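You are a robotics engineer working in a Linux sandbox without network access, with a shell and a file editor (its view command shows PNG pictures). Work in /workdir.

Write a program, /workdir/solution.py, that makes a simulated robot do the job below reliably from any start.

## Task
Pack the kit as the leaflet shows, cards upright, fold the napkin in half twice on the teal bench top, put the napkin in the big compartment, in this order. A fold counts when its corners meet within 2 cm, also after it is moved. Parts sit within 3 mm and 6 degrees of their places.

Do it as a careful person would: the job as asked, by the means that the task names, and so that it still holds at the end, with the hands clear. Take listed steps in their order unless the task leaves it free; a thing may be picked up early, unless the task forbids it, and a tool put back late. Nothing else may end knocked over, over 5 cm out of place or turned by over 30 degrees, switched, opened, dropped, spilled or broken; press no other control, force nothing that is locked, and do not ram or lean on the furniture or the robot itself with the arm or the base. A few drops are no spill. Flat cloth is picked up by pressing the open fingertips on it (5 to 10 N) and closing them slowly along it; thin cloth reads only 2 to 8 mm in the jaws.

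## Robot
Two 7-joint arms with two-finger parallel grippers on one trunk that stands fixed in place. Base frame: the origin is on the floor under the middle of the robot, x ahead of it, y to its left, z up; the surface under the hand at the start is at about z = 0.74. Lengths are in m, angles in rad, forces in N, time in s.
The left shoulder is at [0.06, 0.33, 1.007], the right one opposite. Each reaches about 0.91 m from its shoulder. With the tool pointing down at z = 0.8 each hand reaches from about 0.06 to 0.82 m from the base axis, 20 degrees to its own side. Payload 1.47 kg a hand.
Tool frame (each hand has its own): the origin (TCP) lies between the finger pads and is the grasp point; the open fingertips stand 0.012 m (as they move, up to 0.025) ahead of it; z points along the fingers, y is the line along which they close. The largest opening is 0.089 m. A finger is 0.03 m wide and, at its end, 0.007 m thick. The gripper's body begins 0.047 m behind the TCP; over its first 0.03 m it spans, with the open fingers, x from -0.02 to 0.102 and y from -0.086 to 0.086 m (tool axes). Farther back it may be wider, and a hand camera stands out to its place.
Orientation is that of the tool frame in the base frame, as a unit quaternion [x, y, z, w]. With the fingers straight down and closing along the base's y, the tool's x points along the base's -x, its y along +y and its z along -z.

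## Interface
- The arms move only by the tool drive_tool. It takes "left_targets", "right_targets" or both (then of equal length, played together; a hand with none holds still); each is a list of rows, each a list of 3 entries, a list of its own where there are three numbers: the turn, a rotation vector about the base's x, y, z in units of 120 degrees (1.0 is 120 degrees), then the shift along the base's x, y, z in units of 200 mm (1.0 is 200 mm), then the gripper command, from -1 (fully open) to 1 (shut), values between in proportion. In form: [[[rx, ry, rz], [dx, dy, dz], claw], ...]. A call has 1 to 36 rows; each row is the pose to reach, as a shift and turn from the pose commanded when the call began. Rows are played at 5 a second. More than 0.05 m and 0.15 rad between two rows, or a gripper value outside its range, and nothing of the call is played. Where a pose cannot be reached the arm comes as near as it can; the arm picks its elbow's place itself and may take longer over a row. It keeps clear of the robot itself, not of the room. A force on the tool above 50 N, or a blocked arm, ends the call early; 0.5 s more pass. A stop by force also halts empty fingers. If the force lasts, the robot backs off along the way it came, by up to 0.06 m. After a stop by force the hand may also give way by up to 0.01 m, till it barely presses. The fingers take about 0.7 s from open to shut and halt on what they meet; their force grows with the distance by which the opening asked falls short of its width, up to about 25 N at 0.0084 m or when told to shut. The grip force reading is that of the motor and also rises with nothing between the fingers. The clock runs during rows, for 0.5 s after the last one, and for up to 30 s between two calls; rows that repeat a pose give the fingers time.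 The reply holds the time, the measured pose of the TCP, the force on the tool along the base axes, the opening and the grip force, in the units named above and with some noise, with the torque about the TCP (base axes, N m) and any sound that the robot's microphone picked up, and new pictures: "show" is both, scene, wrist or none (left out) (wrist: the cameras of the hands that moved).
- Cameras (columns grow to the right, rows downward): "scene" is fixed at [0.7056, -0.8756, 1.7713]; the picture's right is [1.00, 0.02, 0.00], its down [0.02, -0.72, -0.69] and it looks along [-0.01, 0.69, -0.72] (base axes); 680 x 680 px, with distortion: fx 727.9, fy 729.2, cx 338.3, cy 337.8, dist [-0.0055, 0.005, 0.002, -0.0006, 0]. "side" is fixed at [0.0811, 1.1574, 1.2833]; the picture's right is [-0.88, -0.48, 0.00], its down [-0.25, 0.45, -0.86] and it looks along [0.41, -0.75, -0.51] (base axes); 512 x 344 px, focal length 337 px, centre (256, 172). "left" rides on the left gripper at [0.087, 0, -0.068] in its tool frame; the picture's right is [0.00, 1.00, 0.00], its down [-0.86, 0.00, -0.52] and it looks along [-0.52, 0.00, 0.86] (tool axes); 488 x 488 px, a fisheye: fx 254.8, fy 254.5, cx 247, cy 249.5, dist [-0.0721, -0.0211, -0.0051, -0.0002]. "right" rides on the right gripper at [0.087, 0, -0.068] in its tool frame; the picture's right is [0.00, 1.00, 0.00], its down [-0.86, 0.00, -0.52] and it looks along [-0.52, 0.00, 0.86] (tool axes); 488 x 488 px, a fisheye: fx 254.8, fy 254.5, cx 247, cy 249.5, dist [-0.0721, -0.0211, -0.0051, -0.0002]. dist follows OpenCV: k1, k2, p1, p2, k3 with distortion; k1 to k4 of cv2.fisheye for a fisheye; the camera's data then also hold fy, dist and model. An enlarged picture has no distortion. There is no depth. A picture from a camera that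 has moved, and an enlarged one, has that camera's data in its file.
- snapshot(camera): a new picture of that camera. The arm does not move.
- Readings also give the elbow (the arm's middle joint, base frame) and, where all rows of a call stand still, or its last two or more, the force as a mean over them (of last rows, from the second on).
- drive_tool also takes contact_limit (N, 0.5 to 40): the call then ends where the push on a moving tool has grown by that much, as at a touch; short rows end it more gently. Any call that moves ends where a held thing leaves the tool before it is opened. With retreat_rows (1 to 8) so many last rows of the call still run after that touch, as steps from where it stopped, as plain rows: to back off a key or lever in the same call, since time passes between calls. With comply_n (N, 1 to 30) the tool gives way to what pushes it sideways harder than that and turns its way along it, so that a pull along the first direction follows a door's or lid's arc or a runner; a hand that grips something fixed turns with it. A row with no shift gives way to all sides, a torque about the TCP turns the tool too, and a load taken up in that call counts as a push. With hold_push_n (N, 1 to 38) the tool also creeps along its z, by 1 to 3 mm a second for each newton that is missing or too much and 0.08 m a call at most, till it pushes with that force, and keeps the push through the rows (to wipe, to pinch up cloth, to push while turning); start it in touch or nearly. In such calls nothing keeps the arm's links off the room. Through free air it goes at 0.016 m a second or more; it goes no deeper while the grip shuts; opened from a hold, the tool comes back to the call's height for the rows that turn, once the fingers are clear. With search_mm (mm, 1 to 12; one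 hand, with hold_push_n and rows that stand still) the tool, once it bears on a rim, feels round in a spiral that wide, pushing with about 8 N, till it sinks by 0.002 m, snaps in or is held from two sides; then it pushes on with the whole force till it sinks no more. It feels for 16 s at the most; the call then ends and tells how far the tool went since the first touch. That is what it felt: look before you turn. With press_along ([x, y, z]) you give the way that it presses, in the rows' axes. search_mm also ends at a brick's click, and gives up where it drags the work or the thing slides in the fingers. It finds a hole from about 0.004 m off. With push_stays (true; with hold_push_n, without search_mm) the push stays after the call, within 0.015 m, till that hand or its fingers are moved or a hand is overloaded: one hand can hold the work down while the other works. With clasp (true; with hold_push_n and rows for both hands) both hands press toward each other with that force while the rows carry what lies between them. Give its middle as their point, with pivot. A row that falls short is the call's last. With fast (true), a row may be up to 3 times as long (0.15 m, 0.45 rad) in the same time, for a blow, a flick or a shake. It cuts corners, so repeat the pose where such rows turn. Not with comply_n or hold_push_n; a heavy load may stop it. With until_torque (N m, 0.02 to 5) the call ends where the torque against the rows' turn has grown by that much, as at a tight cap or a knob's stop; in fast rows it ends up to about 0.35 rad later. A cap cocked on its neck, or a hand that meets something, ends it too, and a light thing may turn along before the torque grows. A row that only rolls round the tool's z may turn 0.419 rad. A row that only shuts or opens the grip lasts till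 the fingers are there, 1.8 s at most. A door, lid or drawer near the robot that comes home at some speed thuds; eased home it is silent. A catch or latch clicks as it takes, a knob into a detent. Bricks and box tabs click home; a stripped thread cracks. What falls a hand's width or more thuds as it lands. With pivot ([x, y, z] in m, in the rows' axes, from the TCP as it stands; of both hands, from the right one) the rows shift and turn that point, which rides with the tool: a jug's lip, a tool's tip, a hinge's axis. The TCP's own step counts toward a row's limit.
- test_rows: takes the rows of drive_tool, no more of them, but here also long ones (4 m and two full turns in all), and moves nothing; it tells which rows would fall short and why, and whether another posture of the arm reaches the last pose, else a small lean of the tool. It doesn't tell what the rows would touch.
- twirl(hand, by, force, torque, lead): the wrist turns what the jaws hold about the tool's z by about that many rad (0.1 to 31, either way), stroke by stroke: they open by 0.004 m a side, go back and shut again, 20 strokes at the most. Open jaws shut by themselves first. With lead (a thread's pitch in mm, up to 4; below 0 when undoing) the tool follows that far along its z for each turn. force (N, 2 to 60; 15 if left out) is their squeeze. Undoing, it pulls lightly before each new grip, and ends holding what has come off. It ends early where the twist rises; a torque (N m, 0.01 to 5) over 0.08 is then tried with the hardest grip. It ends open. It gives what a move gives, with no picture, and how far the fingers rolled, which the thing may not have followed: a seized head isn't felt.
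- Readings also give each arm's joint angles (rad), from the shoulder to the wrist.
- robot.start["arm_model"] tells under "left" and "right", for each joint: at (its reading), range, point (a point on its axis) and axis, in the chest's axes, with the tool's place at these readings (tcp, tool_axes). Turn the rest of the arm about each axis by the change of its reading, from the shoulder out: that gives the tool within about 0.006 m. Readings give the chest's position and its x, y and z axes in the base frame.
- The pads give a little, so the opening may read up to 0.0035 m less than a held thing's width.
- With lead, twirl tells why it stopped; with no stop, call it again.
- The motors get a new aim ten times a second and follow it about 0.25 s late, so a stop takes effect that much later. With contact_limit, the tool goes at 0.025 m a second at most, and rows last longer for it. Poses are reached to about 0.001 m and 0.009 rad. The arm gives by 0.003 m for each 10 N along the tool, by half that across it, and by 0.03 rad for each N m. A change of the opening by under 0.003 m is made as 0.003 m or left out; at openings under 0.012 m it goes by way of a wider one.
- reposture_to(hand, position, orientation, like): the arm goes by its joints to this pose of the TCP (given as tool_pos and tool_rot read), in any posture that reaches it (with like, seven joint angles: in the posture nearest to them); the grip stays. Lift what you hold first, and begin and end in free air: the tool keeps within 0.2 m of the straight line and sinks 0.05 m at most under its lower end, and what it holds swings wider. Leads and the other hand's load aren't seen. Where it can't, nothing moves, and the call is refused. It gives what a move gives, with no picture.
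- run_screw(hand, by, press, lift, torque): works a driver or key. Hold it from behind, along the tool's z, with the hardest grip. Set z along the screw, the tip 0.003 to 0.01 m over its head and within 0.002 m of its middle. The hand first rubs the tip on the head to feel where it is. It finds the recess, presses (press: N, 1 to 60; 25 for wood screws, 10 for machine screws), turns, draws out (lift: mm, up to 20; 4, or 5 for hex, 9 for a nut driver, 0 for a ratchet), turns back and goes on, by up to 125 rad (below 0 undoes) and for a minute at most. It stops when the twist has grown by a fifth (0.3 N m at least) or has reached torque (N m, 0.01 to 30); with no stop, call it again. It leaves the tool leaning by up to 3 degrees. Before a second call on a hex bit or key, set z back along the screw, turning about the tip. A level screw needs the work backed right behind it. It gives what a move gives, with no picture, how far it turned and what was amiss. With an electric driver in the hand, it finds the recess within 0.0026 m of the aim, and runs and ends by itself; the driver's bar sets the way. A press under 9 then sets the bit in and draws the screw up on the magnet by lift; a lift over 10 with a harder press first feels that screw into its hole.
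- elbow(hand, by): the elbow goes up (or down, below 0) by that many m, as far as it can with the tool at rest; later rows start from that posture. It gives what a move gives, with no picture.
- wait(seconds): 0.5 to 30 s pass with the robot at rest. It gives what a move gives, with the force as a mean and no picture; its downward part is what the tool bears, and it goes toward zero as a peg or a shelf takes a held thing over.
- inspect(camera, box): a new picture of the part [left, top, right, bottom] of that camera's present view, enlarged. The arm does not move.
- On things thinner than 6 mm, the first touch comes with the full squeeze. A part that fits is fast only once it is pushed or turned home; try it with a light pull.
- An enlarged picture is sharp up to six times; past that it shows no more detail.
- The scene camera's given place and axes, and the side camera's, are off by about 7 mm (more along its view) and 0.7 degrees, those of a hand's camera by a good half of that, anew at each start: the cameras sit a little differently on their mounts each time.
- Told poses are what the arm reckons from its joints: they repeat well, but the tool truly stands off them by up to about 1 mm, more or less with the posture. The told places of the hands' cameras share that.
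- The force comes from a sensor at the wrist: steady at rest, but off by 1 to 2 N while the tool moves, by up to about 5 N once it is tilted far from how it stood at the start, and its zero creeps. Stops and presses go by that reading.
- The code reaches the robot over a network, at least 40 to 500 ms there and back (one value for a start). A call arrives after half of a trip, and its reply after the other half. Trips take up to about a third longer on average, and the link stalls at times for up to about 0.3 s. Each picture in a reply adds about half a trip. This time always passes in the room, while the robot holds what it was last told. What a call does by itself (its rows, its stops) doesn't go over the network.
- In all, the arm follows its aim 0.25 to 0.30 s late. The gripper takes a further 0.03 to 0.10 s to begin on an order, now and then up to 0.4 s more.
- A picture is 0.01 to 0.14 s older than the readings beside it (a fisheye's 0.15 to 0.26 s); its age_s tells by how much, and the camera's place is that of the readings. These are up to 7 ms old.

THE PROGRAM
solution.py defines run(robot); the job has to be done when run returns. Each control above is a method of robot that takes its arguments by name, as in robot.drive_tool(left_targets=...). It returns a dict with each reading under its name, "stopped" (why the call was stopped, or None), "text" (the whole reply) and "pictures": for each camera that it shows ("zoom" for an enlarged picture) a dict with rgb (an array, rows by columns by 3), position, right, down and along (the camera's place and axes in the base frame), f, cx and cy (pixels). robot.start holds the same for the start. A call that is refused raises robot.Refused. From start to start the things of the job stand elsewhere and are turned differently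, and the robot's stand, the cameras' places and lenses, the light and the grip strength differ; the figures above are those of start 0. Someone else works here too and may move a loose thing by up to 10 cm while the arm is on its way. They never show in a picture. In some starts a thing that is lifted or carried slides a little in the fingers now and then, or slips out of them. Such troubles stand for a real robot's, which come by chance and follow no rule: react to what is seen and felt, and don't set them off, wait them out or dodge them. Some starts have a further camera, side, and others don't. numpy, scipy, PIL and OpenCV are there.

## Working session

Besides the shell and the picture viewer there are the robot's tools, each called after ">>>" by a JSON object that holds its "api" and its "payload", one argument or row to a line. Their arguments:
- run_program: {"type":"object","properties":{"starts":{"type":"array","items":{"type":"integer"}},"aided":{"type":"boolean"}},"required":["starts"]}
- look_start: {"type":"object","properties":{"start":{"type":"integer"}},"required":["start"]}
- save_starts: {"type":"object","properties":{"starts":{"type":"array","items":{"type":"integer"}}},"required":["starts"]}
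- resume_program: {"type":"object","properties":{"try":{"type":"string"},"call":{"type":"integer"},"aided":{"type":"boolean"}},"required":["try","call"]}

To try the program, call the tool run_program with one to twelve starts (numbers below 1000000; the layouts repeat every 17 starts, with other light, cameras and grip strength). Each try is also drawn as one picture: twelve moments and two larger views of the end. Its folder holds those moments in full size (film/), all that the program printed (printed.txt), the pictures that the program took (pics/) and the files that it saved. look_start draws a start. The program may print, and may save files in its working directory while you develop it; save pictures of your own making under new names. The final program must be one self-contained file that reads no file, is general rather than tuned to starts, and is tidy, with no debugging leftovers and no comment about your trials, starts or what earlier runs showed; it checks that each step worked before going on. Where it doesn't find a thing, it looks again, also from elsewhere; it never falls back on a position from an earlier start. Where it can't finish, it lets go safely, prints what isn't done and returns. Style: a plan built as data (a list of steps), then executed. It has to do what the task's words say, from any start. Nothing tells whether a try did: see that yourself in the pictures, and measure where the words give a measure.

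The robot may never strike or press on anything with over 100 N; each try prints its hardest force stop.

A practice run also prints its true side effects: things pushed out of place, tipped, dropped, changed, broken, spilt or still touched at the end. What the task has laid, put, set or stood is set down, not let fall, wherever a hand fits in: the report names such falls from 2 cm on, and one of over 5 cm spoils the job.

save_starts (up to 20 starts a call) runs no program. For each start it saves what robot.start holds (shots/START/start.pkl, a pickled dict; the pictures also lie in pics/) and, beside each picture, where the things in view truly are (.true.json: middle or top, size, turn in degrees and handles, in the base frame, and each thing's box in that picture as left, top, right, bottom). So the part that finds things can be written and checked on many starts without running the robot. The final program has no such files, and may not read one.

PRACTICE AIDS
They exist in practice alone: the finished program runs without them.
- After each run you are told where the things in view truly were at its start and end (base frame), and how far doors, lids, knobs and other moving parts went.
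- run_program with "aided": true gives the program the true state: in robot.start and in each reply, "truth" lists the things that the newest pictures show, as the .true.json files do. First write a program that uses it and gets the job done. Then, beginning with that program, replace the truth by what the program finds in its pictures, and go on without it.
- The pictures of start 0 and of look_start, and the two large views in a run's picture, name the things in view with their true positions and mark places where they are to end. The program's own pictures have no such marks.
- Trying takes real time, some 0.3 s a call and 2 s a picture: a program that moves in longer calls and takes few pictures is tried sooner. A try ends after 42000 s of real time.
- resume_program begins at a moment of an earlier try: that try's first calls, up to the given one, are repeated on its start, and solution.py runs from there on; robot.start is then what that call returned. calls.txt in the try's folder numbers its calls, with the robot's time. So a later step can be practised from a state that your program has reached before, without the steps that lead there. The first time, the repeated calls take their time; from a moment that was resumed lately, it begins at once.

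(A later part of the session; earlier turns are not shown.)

```bash
cd /workdir && ls && ls dev && wc -l dev/p[0-9]_*.py
```

```text
__pycache__
b.sh
bak
dev
f.sh
pics
r.sh
runs
shots
solution.py
start0
tools_montage.py
a85.py
a88.py
base.py
blk.py
cal.py
core.py
dbg.py
drop.py
drops.py
dsum.py
e1.py
e10.py
e2.py
e3.py
e4.py
e5.py
e6.py
e7.py
e8.py
e9.py
e_calib.py
ed.py
ex1.py
fast.py
fitgeo.py
fix006.pkl
found101.pkl
full.py
k1.py
k2.py
k3.py
leaf.py
lib.py
lint.py
mc_fall.py
mc_move.py
mkresume.py
mkset.py
nap.py
nap_only.py
nx.py
old_ex1.py
old_ex2.py
old_fold.py
old_fold2.py
old_fold3.py
old_fold4.py
old_fold5.py
old_fold6.py
old_fold7.py
old_fold8.py
old_fold9.py
old_stripe.py
p0_base.py
p1_hand.py
p2_edges.py
p3_kit.py
p4_parts.py
p5_plan.py
p6_pack.py
p7_napkin.py
p8_fold.py
p9_job.py
pa.py
pack_only.py
pb.py
pc.py
pd.py
pe.py
pf.py
pg.py
ph.py
pi.py
pj.py
pk.py
pk2.py
plan_t.py
rc.py
rc2.py
rc3.py
rc4.py
rect.py
rect101.py
reg.py
res.py
seek.py
set101.pkl
show.py
showset.py
sq.py
strip.py
t123.py
t127.py
tfirst.py
tone101.py
tplan.py
tseek.py
x.py
   231 dev/p0_base.py
   211 dev/p1_hand.py
   196 dev/p2_edges.py
   119 dev/p3_kit.py
   296 dev/p4_parts.py
    99 dev/p5_plan.py
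   386 dev/p6_pack.py
   121 dev/p7_napkin.py
   331 dev/p8_fold.py
    46 dev/p9_job.py
  2036 total
# notes (dev only)
Leaflet (start 0): 1 box; 2 divider; 3 garlic(back row,+y end)+salt(2nd); 4 vinegar(3rd)+tamper(4th, -y end);
5 dill green(front,+y end)+mustard yellow; 6 chilli red + peppercorn black(-y end); 7 gift card (+y slot) + ticket (-y slot), slots on the box's near (-x) outer wall.
Box frame (u fwd, v left, origin truth centre, mm; fit with dev/fitgeo.py): apparent rim edges uf=180 un=-165.6 hw=117.75 wall=7.5 zr=36; holes top z=22.4, back row u=144.23 r=21,21,19,17.5; front row u=88.33 r=16; pitch 53 (v=79.5,26.5,..)
slots z=17.3 u=-172.94; card slot v 81.7..-9.9 (w 4), ticket slot v -33..-82.5 (w 5). floor z=6. table z=0.74. Hand cam errors up to 9mm/7mrad; edge fit gives ~0.2mm.
Tool att(yaw,tilt): camera on the outward side (joint7~0). Wrist flips posture when joint6 passes 0 with lateral moves. After "fell short" commanded pose = reached pose.
Divider guides: posts u 47-52, 59-64 (gap centre 55.5), v 104.5..110. Fingers: tip z=+23 shut/22 at 45mm/12 open; 6.1 thick for z>0, 12 thick behind; pads z -15..21; x +-15.
Design: hand-eye calib = box edges (4-5 views) + finger outline; look at box from pre-insert pose; ticket gripped by its edges with tilt (far), relay via big compartment when one grasp can't serve both ends.
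Code: dev/p0_base.py (Pose, View, Linkage), dev/p1_hand.py (Hand, Rig), dev/dbg.py (logs every look to log.pkl), ./b.sh dev/eN.py builds solution.py. dev/show.py RUN "idx" cols size -> /tmp/m1.png.
Each start in a run_program reply costs ~1.2k tokens: print little. Survey data set (aided): runs/006_start0..8 (tags first, cal, fing, jars, napkin, leaflet)
Leaflet identical in layouts 0-8 (checked); check 9-16 some time.
dev/p2_edges.py (fit/trace/Chart/tones), dev/p3_kit.py (colours, box model, find_box, solve_mount) work; dev/lib.py = offline helpers (mkview, truth, draw); dev/fix006.pkl = fixes for runs/006.
calibration recipe in dev/e_calib.py (calib()). Arm has dead band ~0.5mm for tiny moves; reached within ~0.5-1mm. run 007: pre/grip/held/side pictures of 5 shapes (idx 14+4j+i).
NAPKIN (315x307, cloth sim costs ~5 s real per sim s): pinch = both tips ON cloth, w 20-30mm, hold_push 7N (width 0 = missed, .002 one layer, .0076 two). Pinching hems folds a tab back (bad).
Best: two hands pinch ON the crease line at edge middles (closing across crease), lift 175, lay down by dragging -> corners 4-7mm. One hand on the 157mm strip droops -> need two hands. dev/nap.py helpers, e4.py.
Hands back to back (cameras pointing away) can be 0.107 apart at tilt 0 (0.10 at 4 deg). joint ranges +-175 (j6 -95..178, j4 -3..181).
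Napkin plan: left-hand drag if right can't reach; fold 1 (side-edge middles, rotate crease to ~20 deg, lay toward -y); fold 2 two hands back to back, lay toward +x; release; re-pinch by crease; lay into bay toward +x.
dev/p7_napkin.py (Cloth, find_cloth) good; dev/p8_fold.py (drag + fold 1 work, run 015). Build: ./b.sh dev/cal.py dev/e6.py. Pinch must close ALONG a free edge. Fold 2 pinch (w40, 7.5N) took only the top layer (width .0026).
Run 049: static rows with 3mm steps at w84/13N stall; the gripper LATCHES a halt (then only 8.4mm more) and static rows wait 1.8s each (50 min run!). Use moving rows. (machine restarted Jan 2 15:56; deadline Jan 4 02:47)
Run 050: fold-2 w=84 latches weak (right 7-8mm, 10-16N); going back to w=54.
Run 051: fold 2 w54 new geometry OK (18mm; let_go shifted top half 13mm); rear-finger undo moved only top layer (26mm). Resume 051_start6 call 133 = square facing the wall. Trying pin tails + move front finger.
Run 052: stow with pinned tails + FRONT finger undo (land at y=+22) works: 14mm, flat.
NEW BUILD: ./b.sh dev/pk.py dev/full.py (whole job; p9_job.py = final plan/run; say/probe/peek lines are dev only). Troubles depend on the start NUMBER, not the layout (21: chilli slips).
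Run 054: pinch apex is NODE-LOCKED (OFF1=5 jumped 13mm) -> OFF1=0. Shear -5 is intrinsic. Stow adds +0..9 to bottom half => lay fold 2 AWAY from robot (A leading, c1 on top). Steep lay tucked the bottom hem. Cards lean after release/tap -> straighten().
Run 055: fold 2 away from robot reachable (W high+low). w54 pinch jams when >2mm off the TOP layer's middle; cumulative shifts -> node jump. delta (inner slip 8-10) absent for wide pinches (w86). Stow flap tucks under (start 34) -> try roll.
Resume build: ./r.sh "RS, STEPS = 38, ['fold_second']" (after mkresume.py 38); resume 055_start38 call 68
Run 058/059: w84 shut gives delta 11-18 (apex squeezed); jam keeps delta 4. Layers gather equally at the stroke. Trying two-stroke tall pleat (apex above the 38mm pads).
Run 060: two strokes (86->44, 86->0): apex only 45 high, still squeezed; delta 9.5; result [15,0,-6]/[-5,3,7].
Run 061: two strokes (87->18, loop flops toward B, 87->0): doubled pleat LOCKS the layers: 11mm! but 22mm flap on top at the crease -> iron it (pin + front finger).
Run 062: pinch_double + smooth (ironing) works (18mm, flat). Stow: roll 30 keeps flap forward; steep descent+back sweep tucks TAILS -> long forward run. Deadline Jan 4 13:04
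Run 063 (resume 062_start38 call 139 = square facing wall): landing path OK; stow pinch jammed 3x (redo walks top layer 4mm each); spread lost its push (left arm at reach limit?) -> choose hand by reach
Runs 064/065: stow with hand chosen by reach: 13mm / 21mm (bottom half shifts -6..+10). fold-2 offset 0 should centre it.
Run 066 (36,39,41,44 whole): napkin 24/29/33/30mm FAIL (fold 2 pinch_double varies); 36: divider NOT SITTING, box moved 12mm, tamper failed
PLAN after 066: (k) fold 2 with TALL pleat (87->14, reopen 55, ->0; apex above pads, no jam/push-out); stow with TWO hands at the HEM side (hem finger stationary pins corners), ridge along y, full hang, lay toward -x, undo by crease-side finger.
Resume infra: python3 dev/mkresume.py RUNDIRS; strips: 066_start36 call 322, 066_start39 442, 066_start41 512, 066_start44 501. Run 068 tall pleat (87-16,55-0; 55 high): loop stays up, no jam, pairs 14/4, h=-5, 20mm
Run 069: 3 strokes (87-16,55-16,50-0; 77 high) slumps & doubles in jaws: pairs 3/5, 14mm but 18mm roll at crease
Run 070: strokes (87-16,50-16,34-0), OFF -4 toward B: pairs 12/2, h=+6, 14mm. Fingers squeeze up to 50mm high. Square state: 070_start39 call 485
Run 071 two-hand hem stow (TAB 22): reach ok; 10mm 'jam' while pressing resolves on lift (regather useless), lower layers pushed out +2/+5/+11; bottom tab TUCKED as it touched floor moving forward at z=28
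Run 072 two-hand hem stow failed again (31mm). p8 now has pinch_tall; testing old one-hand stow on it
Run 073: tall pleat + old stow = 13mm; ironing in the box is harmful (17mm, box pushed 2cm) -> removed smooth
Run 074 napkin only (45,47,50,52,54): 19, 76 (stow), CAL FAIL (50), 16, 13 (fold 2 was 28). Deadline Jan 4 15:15
find_box multi-start fixed cal of 50. Next: stow B (two hands, crease side, low carry), vision-corrected last stroke in fold 2. logs now split log00.pkl..; dev/rc3.py '[idx]' size runs.. = montage
Resume 074: strips 45:98 47:98 52:112 54:117; squares 45:138 47:138 52:152 54:157
Run 076 stow B: pinch adds nothing, touch-down good; backward sweep buckles bottom tails (-18) -> keep moving forward
Run 077: STOW B WORKS (forward-only landing; offsets kept within 2mm even after 2 jam retries). Next: centre() by sight before strokes 2,3
Run 079: centring by sight works (54: 12mm). stroke retries when stalled.
```

```bash
cd /workdir && cat dev/p6_pack.py
```

```text
# ---------------------------------------------------------------- packing

# Where the camera stands to look over the parts: x, y from the box, yaw and tilt in degrees.
SURVEYS = (((0.36, -0.27, 0, 10), (0.52, -0.36, 0, 17), (0.64, -0.2, 0, 23), (0.79, -0.3, 0, 31)),
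           ((0.72, -0.42, -20, 25), (0.84, -0.1, 20, 35), (0.55, 0.0, 20, 15), (0.33, -0.42, -30, 8)))


class Hold:
    """A part in the fingers, with its pose in the tool frame.

    Later changes are measured against how it looked when it was gripped, so that errors of its model drop out.
    A card between the pads shows only its edge, so it is felt rather than looked at.
    """

    def __init__(self, hand, part, place):
        self.hand, self.part, self.width, self.pose = hand, part, hand.width, hand.pose.inv() @ place
        self.edge_on, self.clear = self.width < 0.01, 1.0
        if self.edge_on:
            square = turn(np.cross(self.pose.R[:, 1], [0, np.sign(self.pose.R[1, 1]), 0]))
            self.pose = Pose(self.pose.p * [1, 0, 1], square @ self.pose.R)
        elif place.stands:
            view = self.look()
            self.pose = view.tcp.inv() @ locate(part, [view], place, (0.002, 0.001, 0.0007),
                                                lean=0.01 * bool(part.rest))[0]
            self.seen, self.clear = self.match(view, self.pose, (0.001, 0.0005, 0.003), (0.001, 0.0007))

    @property
    def place(self):
        return self.hand.pose @ self.pose

    def keep(self, stopped):
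        """Passes on why a move stopped, unless the part is gone."""
        if 'left the tool' in (stopped or '') or self.hand.width < 0.5 * self.width:
            raise Slipped(f'the {self.part.name} slipped out of the fingers')
        return stopped

    def move(self, *places, **options):
        return self.keep(self.hand.move(*[place @ self.pose.inv() for place in places], **options))

    def sink(self, level, limit):
        """Lowers the part's foot toward a height till it meets so much force; gives the height it is at."""
        self.move(self.place.at_height(level), pace=0.006, contact_limit=limit)
        return self.place.p[2]

    def look(self):
        points = self.pose(self.part.cloud)
        return self.hand.look(self.hand.pose(points[points[:, 0] > -0.06]), pad=10)

    def match(self, view, start, freedom, reaches):
        """Fits the outline, free by so much to sink, to shift level and to turn between the pads."""
        def moved(x):
            return Pose(x[0] * down + x[1] * np.cross([0, 1, 0], down) + [0, x[2], 0], turn([x[3], x[4], x[5]])) @ start

        def outline(eye):
            rows = self.part.outline(eye)
            return rows[rows[:, 2] > RACK] if self.part.rest else rows

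        down, eye = -view.tcp.R[2], view.tcp.inv() @ view.eye
        spread = [*freedom[:2], 0.0005, 0.001, freedom[2], 0.001]
        x, met, count = fit([(view, gripper_mask(view), outline, lambda x: moved(x).inv() @ eye)], spread, reaches)
        return moved(x), met * (count > 12)

    def check(self):
        """Looks whether the part has slid or turned in the fingers; tells if it was made out."""
        view = self.look()
        down = -view.tcp.R[2]
        tries = [self.match(view, self.seen + drop * down, (0.01, 0.0001, 0.001), (0.002, 0.001, 0.0007))
                 for drop in (0, 0.004, 0.008, 0.013, 0.018)]
        seen, met = max(tries, key=lambda found: found[1])
        sunk = met  # dev
        if met < self.clear - 0.12:
            starts = [Pose(drop * down, turn([0, pitch, 0])) @ self.seen
                      for drop in (0, 0.006, 0.012, 0.018) for pitch in (0, -0.08, 0.08, -0.16, 0.16)]
            tries = [self.match(view, start, (0.01, 0.01, 0.2), (0.004, 0.002, 0.001, 0.0007)) for start in starts]
            turned = max(tries, key=lambda found: found[1])
            seen, met = turned if turned[1] > met + 0.14 else (seen, met)
        say(' held', (seen.p - self.seen.p) @ view.tcp.R.T * 1000, turn_of(seen.R @ self.seen.R.T) * 1000, self.clear, sunk, met)
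        made_out = met > min(0.6, 0.75 * self.clear)
        if made_out:
            self.pose, self.seen = seen @ self.seen.inv() @ self.pose, seen
        return made_out


class Packer:
    """Keeps track of the box and the parts, and sets the parts into their seats."""

    def __init__(self, rig):
        self.rig, self.box, self.racks = rig, None, []
        self.parts = {part.name: part for part in kit()}

    def others(self, part=None):
        return [other for other in self.parts.values() if other is not part and other.pose]

    def room(self, part):
        clouds = [other.pose(other.cloud) for other in self.others(part)]
        return Room(self.box, np.vstack([self.box(BOX_CLOUD), *self.racks, *clouds]))

    def place_box(self, box):
        self.box = box
        for part in self.parts.values():
            if part.packed:
                part.pose = box @ part.seat

    def spot_box(self, hand):
        """Takes the box's pose from a wide picture, if that shows it."""
        box = find_box(hand.look(), self.box, [part.seat(part.cloud) for part in self.parts.values() if part.packed])
        say(' spot', find_box.met, box and self.box and (self.box.inv() @ box).p * 1000)
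        self.place_box(box or self.box)
        return box

    def seek_box(self, hand):
        spots = [(0.58, 0.1 * hand.side), (0.6, -0.1 * hand.side), (0.45, 0), (0.7, 0.2 * hand.side)]
        for x, y in [self.box.p[:2], *spots] if self.box else spots:
            hand.go(viewpoint([x, y, BENCH], -0.3 * hand.side, rad(20), 0.45), hold=2)
            if self.spot_box(hand):
                return
        raise Trouble('the box is not to be seen')

    def calibrate(self, name):
        """Works out how the hand's camera really sits, from views of the box and of the fingers."""
        hand = getattr(self.rig, name)
        self.rig.other(hand).park()
        for _ in range(3):
            self.seek_box(hand)
            views, azimuth = [], hand.arm.azimuth(self.box.p)
            for yaw, tilt, distance, x in ((0, 31, 0.36, -0.04), (-45, 15, 0.3, -0.05), (45, 15, 0.3, -0.05),
                                           (0, 45, 0.3, 0.08), (0, 20, 0.22, -0.02)):
                hand.move(viewpoint(self.box([x, 0, 0.02]), azimuth + rad(yaw), rad(tilt), distance), hold=2)
                views.append(hand.look(self.box(BOX_CLOUD)))
            hand.grip(0.06)
            fingers = hand.look(hand.pose(corners([-0.015, -0.04, -0.01], [0.015, 0.04, 0.025])))
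            hand.grip(OPEN)
            fix, box, met = solve_mount(views, fingers, self.box)
            say(name, 'cal', fix * 1000, met)
            if met > 0.5:
                hand.fix = fix
                return self.place_box(box)
        raise Trouble(f'the {name} camera cannot be calibrated')

    def survey(self, anew=False):
        """Looks over the bench till every unpacked part is found; anew, from all places and for fallen ones too."""
        hand, views = self.rig.right, []
        parts = list(self.parts.values())
        self.rig.left.park()
        for spots in [sum(SURVEYS, ())] if anew else SURVEYS:
            for x, y, yaw, tilt in spots:
                hand.go(hand.arm.eased(overhead([x, self.box.p[1] + y, BENCH], rad(yaw), 0.33, rad(tilt))))
                hand.grip(OPEN)
                views.append(hand.look())
            missing = spot_parts(parts, views, self.room(None), anew)
            say('survey', [part.name for part in missing], [part.name for part in parts if part.pose and not part.pose.stands])
            if not missing:
                self.racks = self.racks or [part.pose(part.rack) for part in parts if part.rest]
                return
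        raise Trouble('not found: ' + ', '.join(part.name for part in missing))

    def approach(self, part, take):
        """Takes the hand over the part and looks at it closely; tells if it is where it was expected."""
        hand, expected = take.hand, part.pose
        self.rig.other(hand).park()
        hand.grip(take.opening + 0.03)
        stations, views = [hand.arm.eased(take.tool + 0.06 * UP, 0.005)], []
        if take.width < 0.01:
            aside = part.pose.R[:, 1] * np.sign(part.pose.R[:, 1] @ (hand.arm.shoulder - part.pose.p))
            stations.insert(0, hand.arm.eased((take.tool + 0.12 * aside).at_height(CRUISE)))
        for station in stations:
            dev_stopped = hand.go(station, hold=3)
            views.append(hand.look(part.pose(part.cloud), pad=14))
        reaches = (0.004, 0.003, 0.002, 0.001, 0.0007)
        pose, met = locate_near(part, views, part.pose, reaches, self.others(part), 0.01 * bool(part.rest))
        say(' pre', dev_stopped, (expected.inv() @ pose).p * 1000, np.degrees(wrap(pose.yaw - expected.yaw)), met)
        if met < 0.5:
            self.survey(anew=True)
            return False
        part.pose = pose
        return expected.gap(pose)[0] < 0.005 and expected.gap(pose)[1] < 0.1

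    def take(self, part, take, place):
        """Grips the part, which has been found at this place; gives the hold, or None."""
        hand, grip = take.hand, place @ take.pose.inv() @ take.tool
        hand.grip(take.opening)
        stopped = hand.move(grip + 0.03 * UP, grip, pace=0.02, contact_limit=4)
        if not stopped or hand.pose.gap(grip)[0] < 0.002:
            hand.grip(0)
            if abs(hand.width - take.width) < 0.003:
                hold = Hold(hand, part, place)
                say(' grip', hand.width - take.width, ((hand.pose @ hold.pose).p - place.p) * 1000, hold.clear)
                if hold.clear > 0.4:
                    return hold
        say(' NO GRIP', stopped, hand.width)
        hand.grip(take.opening)
        hand.rise()
        return None

    def carry(self, hold, goal):
        """Takes the part over its goal, just high enough to pass over what stands in between."""
        hand, start, points = hold.hand, hold.place, self.room(hold.part).points
        way = (goal.p - start.p)[:2]
        shares = np.clip((points[:, :2] - start.p[:2]) @ way / (way @ way + 1e-9), 0, 1)
        radius = norm(hold.part.cloud[:, :2], axis=1).max()
        aside = norm(points[:, :2] - start.p[:2] - shares[:, None] * way, axis=1) - radius
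        foot = max(BENCH + 0.06, points[aside < 0.03, 2].max(initial=0) + 0.02,
                   points[aside < 0.15, 2].max(initial=0) - 0.025)
        hold.move(start.at_height(max(start.p[2], min(foot, start.p[2] + 0.02))), pace=0.012)
        stations = hand.route(goal @ hold.pose.inv(),
                              foot + hand.pose.p[2] - hold.place.p[2] if start.stands else CRUISE)
        hold.keep(hand.travel(stations, 0.035))
        hold.keep(hand.move(stations[-1], hold=1))

    def sight_box(self, hold, seat):
        """Takes the box's pose anew as this hand sees it over the seat, and follows the box if it has been moved."""
        for _ in range(3):
            view = hold.hand.look(self.box(seat(corners([-0.1, -0.1, 0.016], [0.1, 0.1, 0.016]))))
            lumps = [other.pose(other.cloud) for other in self.others(hold.part)] + [hold.place(hold.part.cloud)]
            hidden = cv2.dilate(cover(view, lumps, gripper_mask(view)), np.ones((5, 5)))
            x, met, count = fit([(view, hidden, box_outline, lambda x: self.box.nudged(x).inv() @ view.eye)],
                                [0.003, 0.003, 0.001, 0.0005, 0.0005, 0.02], (0.005, 0.003, 0.002, 0.001, 0.0007))
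            say(' box', x * 1000, met, count)
            if met > 0.5 and count > 12:
                self.place_box(self.box.nudged(flat(x[[0, 1, 5]])))
                return
            hold.keep(hold.hand.move(hold.hand.arm.eased(hold.hand.pose + 0.15 * UP), hold=2))
            self.spot_box(hold.hand)
            self.carry(hold, self.box @ seat)
        raise Trouble('the box is not to be made out')

    def tamp(self, hold, seat):
        """Presses a card's edge on the box's near wall, to level it in the fingers and tell how low it hangs."""
        wall = self.box @ Pose([-0.1617, seat.p[1], RIM], seat.R)
        self.carry(hold, wall)
        dev_level = hold.sink(wall.p[2] - 0.004, 12)
        say(' tamp', (dev_level - wall.p[2]) * 1000)
        hold.pose = hold.hand.pose.inv() @ hold.place.at_height(wall.p[2])
        self.carry(hold, self.box @ seat)

    def lower(self, hold, goal):
        """Lowers the part into its seat, circling under a light push if it meets the edge; tells if it went in."""
        hand, part, floor = hold.hand, hold.part, goal.p[2]
        mouth, target = part.socket - part.drop, floor - 0.004 * (not part.drop)
        for k in range(4):
            stopped = hold.move(goal + (mouth + 0.012 - 0.0015 * k) * UP, pace=0.015, hold=1, contact_limit=4)
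            if stopped or abs((goal.inv() @ hold.place)(part.sole) - part.sole)[:, :2].max() < 0.0005:
                break
        heights = [hold.sink(target, 2) - floor]
        for radius in (0.0012, 0.0012, 0.0018, 0.0024):
            if heights[-1] > 0.55 * mouth:
                middle = (goal @ hold.pose.inv()).at_height(hand.pose.p[2])
                circle = [middle + radius * heading(goal.yaw + k * np.pi / 4) for k in range(2, 11)]
                hold.keep(hand.play(circle + [middle], hold_push_n=2 if mouth > 0.02 else 3, press_along=[0, 0, -1]))
                heights.append(hold.place.p[2] - floor)
        if 0.001 < heights[-1] < mouth - 0.002:
            heights.append(hold.sink(target, 7) - floor)
        say(' lower', k, np.array(heights) * 1000, (goal.inv() @ hold.place).p[:2] * 1000)
        if heights[-1] < 0.0045 or heights[0] - heights[-1] > max(mouth - 0.003, 0.008):
            if hold.edge_on or not part.rest or hold.check() and norm((goal.inv() @ hold.place).p[:2]) < 0.004:
                return True
        hold.move(hold.place.at_height(floor + mouth + 0.025), pace=0.01)
        return False

    def insert(self, hold, seat):
        """Tries to seat the part, unless it is a container that is held uncertainly; tells if it went in."""
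        self.carry(hold, self.box @ seat)
        for attempt in range(5 if hold.part.rest else 2):
            if hold.edge_on and attempt:
                self.tamp(hold, seat)
            if not (hold.edge_on or hold.check() or hold.part.rest):
                break
            self.sight_box(hold, seat)
            probe(self, hold.part, hold.hand, hold.pose)
            if self.lower(hold, self.box @ seat):
                return True
        if hold.part.rest:
            raise Trouble(f'the {hold.part.name} does not go into its seat')
        return False

    def set_down(self, hold, place):
        self.carry(hold, place)
        hold.move(place + 0.03 * UP, pace=0.025)
        hold.sink(place.p[2] - 0.008, 3)

    def straighten(self, hand, part, top):
        """Nudges a card that leans in its slot upright, between fingers that do not quite grip it."""
        hand.grip(0.016)
        hand.move(top + -0.012 * UP, pace=0.01, hold=1)
        self.rig.grip([hand], part.thickness + 0.0025, rows=4)
        hand.grip(0.016)

    def sits(self, hand, part):
        """Tells if the part stands where it was set: a card by a touch on its top, a container by a look."""
        if part.rest:
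            top = part.pose(part.height * UP)
            yaw = hand.arm.azimuth(top) + wrap(part.pose.yaw - hand.arm.azimuth(top), np.pi)
            tap = hand.arm.eased(tips_at(top, yaw, 0.0, 0))
            hand.grip(0)
            hand.move(tap + 0.025 * UP)
            probe(self, part, None, None)
            touched = hand.move(tap + -0.007 * UP, pace=0.006, contact_limit=5)
            excess = hand.pose(corners([-0.015, 0, fingertip(0)], [0.015, 0, fingertip(0)]))[:, 2].min() - top[2]
            hand.move(tap + 0.008 * UP)
            if touched and part.socket < 0.02:
                self.straighten(hand, part, tap)
            hand.move(hand.pose + 0.04 * UP, pace=0.02)
            say(' tap', bool(touched), excess * 1000)
            probe(self, part, None, None)
            return bool(touched) and abs(excess - 0.001) < 0.004
        for swing in (-0.6, 0.6, None):
            view = hand.look(part.pose(part.cloud), pad=10)
            seen, met = locate(part, [view], part.pose, (0.003, 0.002, 0.001), self.others(part), part.socket)
            say(' sits', (part.pose.inv() @ seen).p * 1000, met)
            if met > 0.4 and seen.gap(part.pose)[0] < 0.004:
                return True
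            if swing:
                yaw = hand.arm.azimuth(part.pose.p) + swing
                hand.go(hand.arm.eased(viewpoint(part.pose(part.height * UP), yaw, rad(20), 0.22)), hold=3)
        return False

    def plan(self, part):
        """The part's next goal in the box's frame, with the stances to take it and to set it there.

        A container that cannot go straight to its seat is stood in the big compartment, or nearer if it is
        all but out of reach; if it lies awkwardly for standing up, it is first laid across the compartment.
        """
        detour = 100 if norm((self.box.inv() @ part.pose)(part.height / 2 * UP) - BAY) < 0.06 else 10
        if part.pose.stands:
            ways = [(0, part.grips(), part.seat + part.drop * UP, 0)]
            if not part.rest:
                nearer = self.box.inv() @ (part.pose + -0.04 * heading(self.rig.right.arm.azimuth(part.pose.p)))
                ways += [(2 * detour, part.grips(), Pose(BAY), 0), (30, part.far_grips(), nearer, 0)]
        else:
            goals = [(0, Pose(BAY))] + [(detour, upright(BAY, yaw) @ part.fallen) for yaw in (0, np.pi)]
            ways = [(extra + 15 * abs(skew), part.low_grips(not skew), goal, skew)
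                    for skew in rad([0, 20, -20, 38, -38]) for extra, goal in goals]
        best, least = None, np.inf
        for extra, grips, goal, skew in ways:
            if extra < least:
                take, put, cost = choose(self.rig.hands, part, grips, self.box @ goal, self.room(part), skew)
                if cost + extra < least:
                    best, least = (goal, take, put), cost + extra
        if not best:
            raise Trouble(f'no hand can take the {part.name} to its seat')
        say(part.name, least, describe(best[1]), '|', describe(best[2]), best[0].p[0])
        return best

    def advance(self, part, goal, take, put):
        """Takes the part to its goal, or back if it does not go into its seat; tells if it was left in its seat."""
        hand, expected = take.hand, part.pose
        if not self.approach(part, take):
            return False
        place = part.pose @ expected.inv() @ take.pose
        hold, seated = self.take(part, take, place), False
        if not hold:
            return False
        if goal.gap(part.seat)[0] > 0.02:
            self.set_down(hold, put.pose)
            part.pose = self.box @ goal
        elif self.insert(hold, self.box.inv() @ put.pose):
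            seated = True
        else:
            self.set_down(hold, place)
        hand.grip(put.opening if seated else take.width + 0.008)
        hand.rise()
        return seated

    def confirm(self, hand, part):
        """Counts the part as packed if it stands in its seat under the hand, and else looks for it."""
        part.pose = self.box @ part.seat
        part.packed = norm((hand.pose.p - part.pose.p)[:2]) < 0.08 and self.sits(hand, part)
        if not part.packed:
            self.survey(anew=True)

    def pack(self, name):
        part = self.parts[name]
        for _ in range(10):
            goal, take, put = self.plan(part)
            try:
                if self.advance(part, goal, take, put):
                    self.confirm(take.hand, part)
            except Slipped as slipped:
                print(f'Looking again: {slipped}.')
                take.hand.rise()
                self.confirm(take.hand, part)
            if part.packed:
                return
        raise Trouble(f'the {name} cannot be packed')
```

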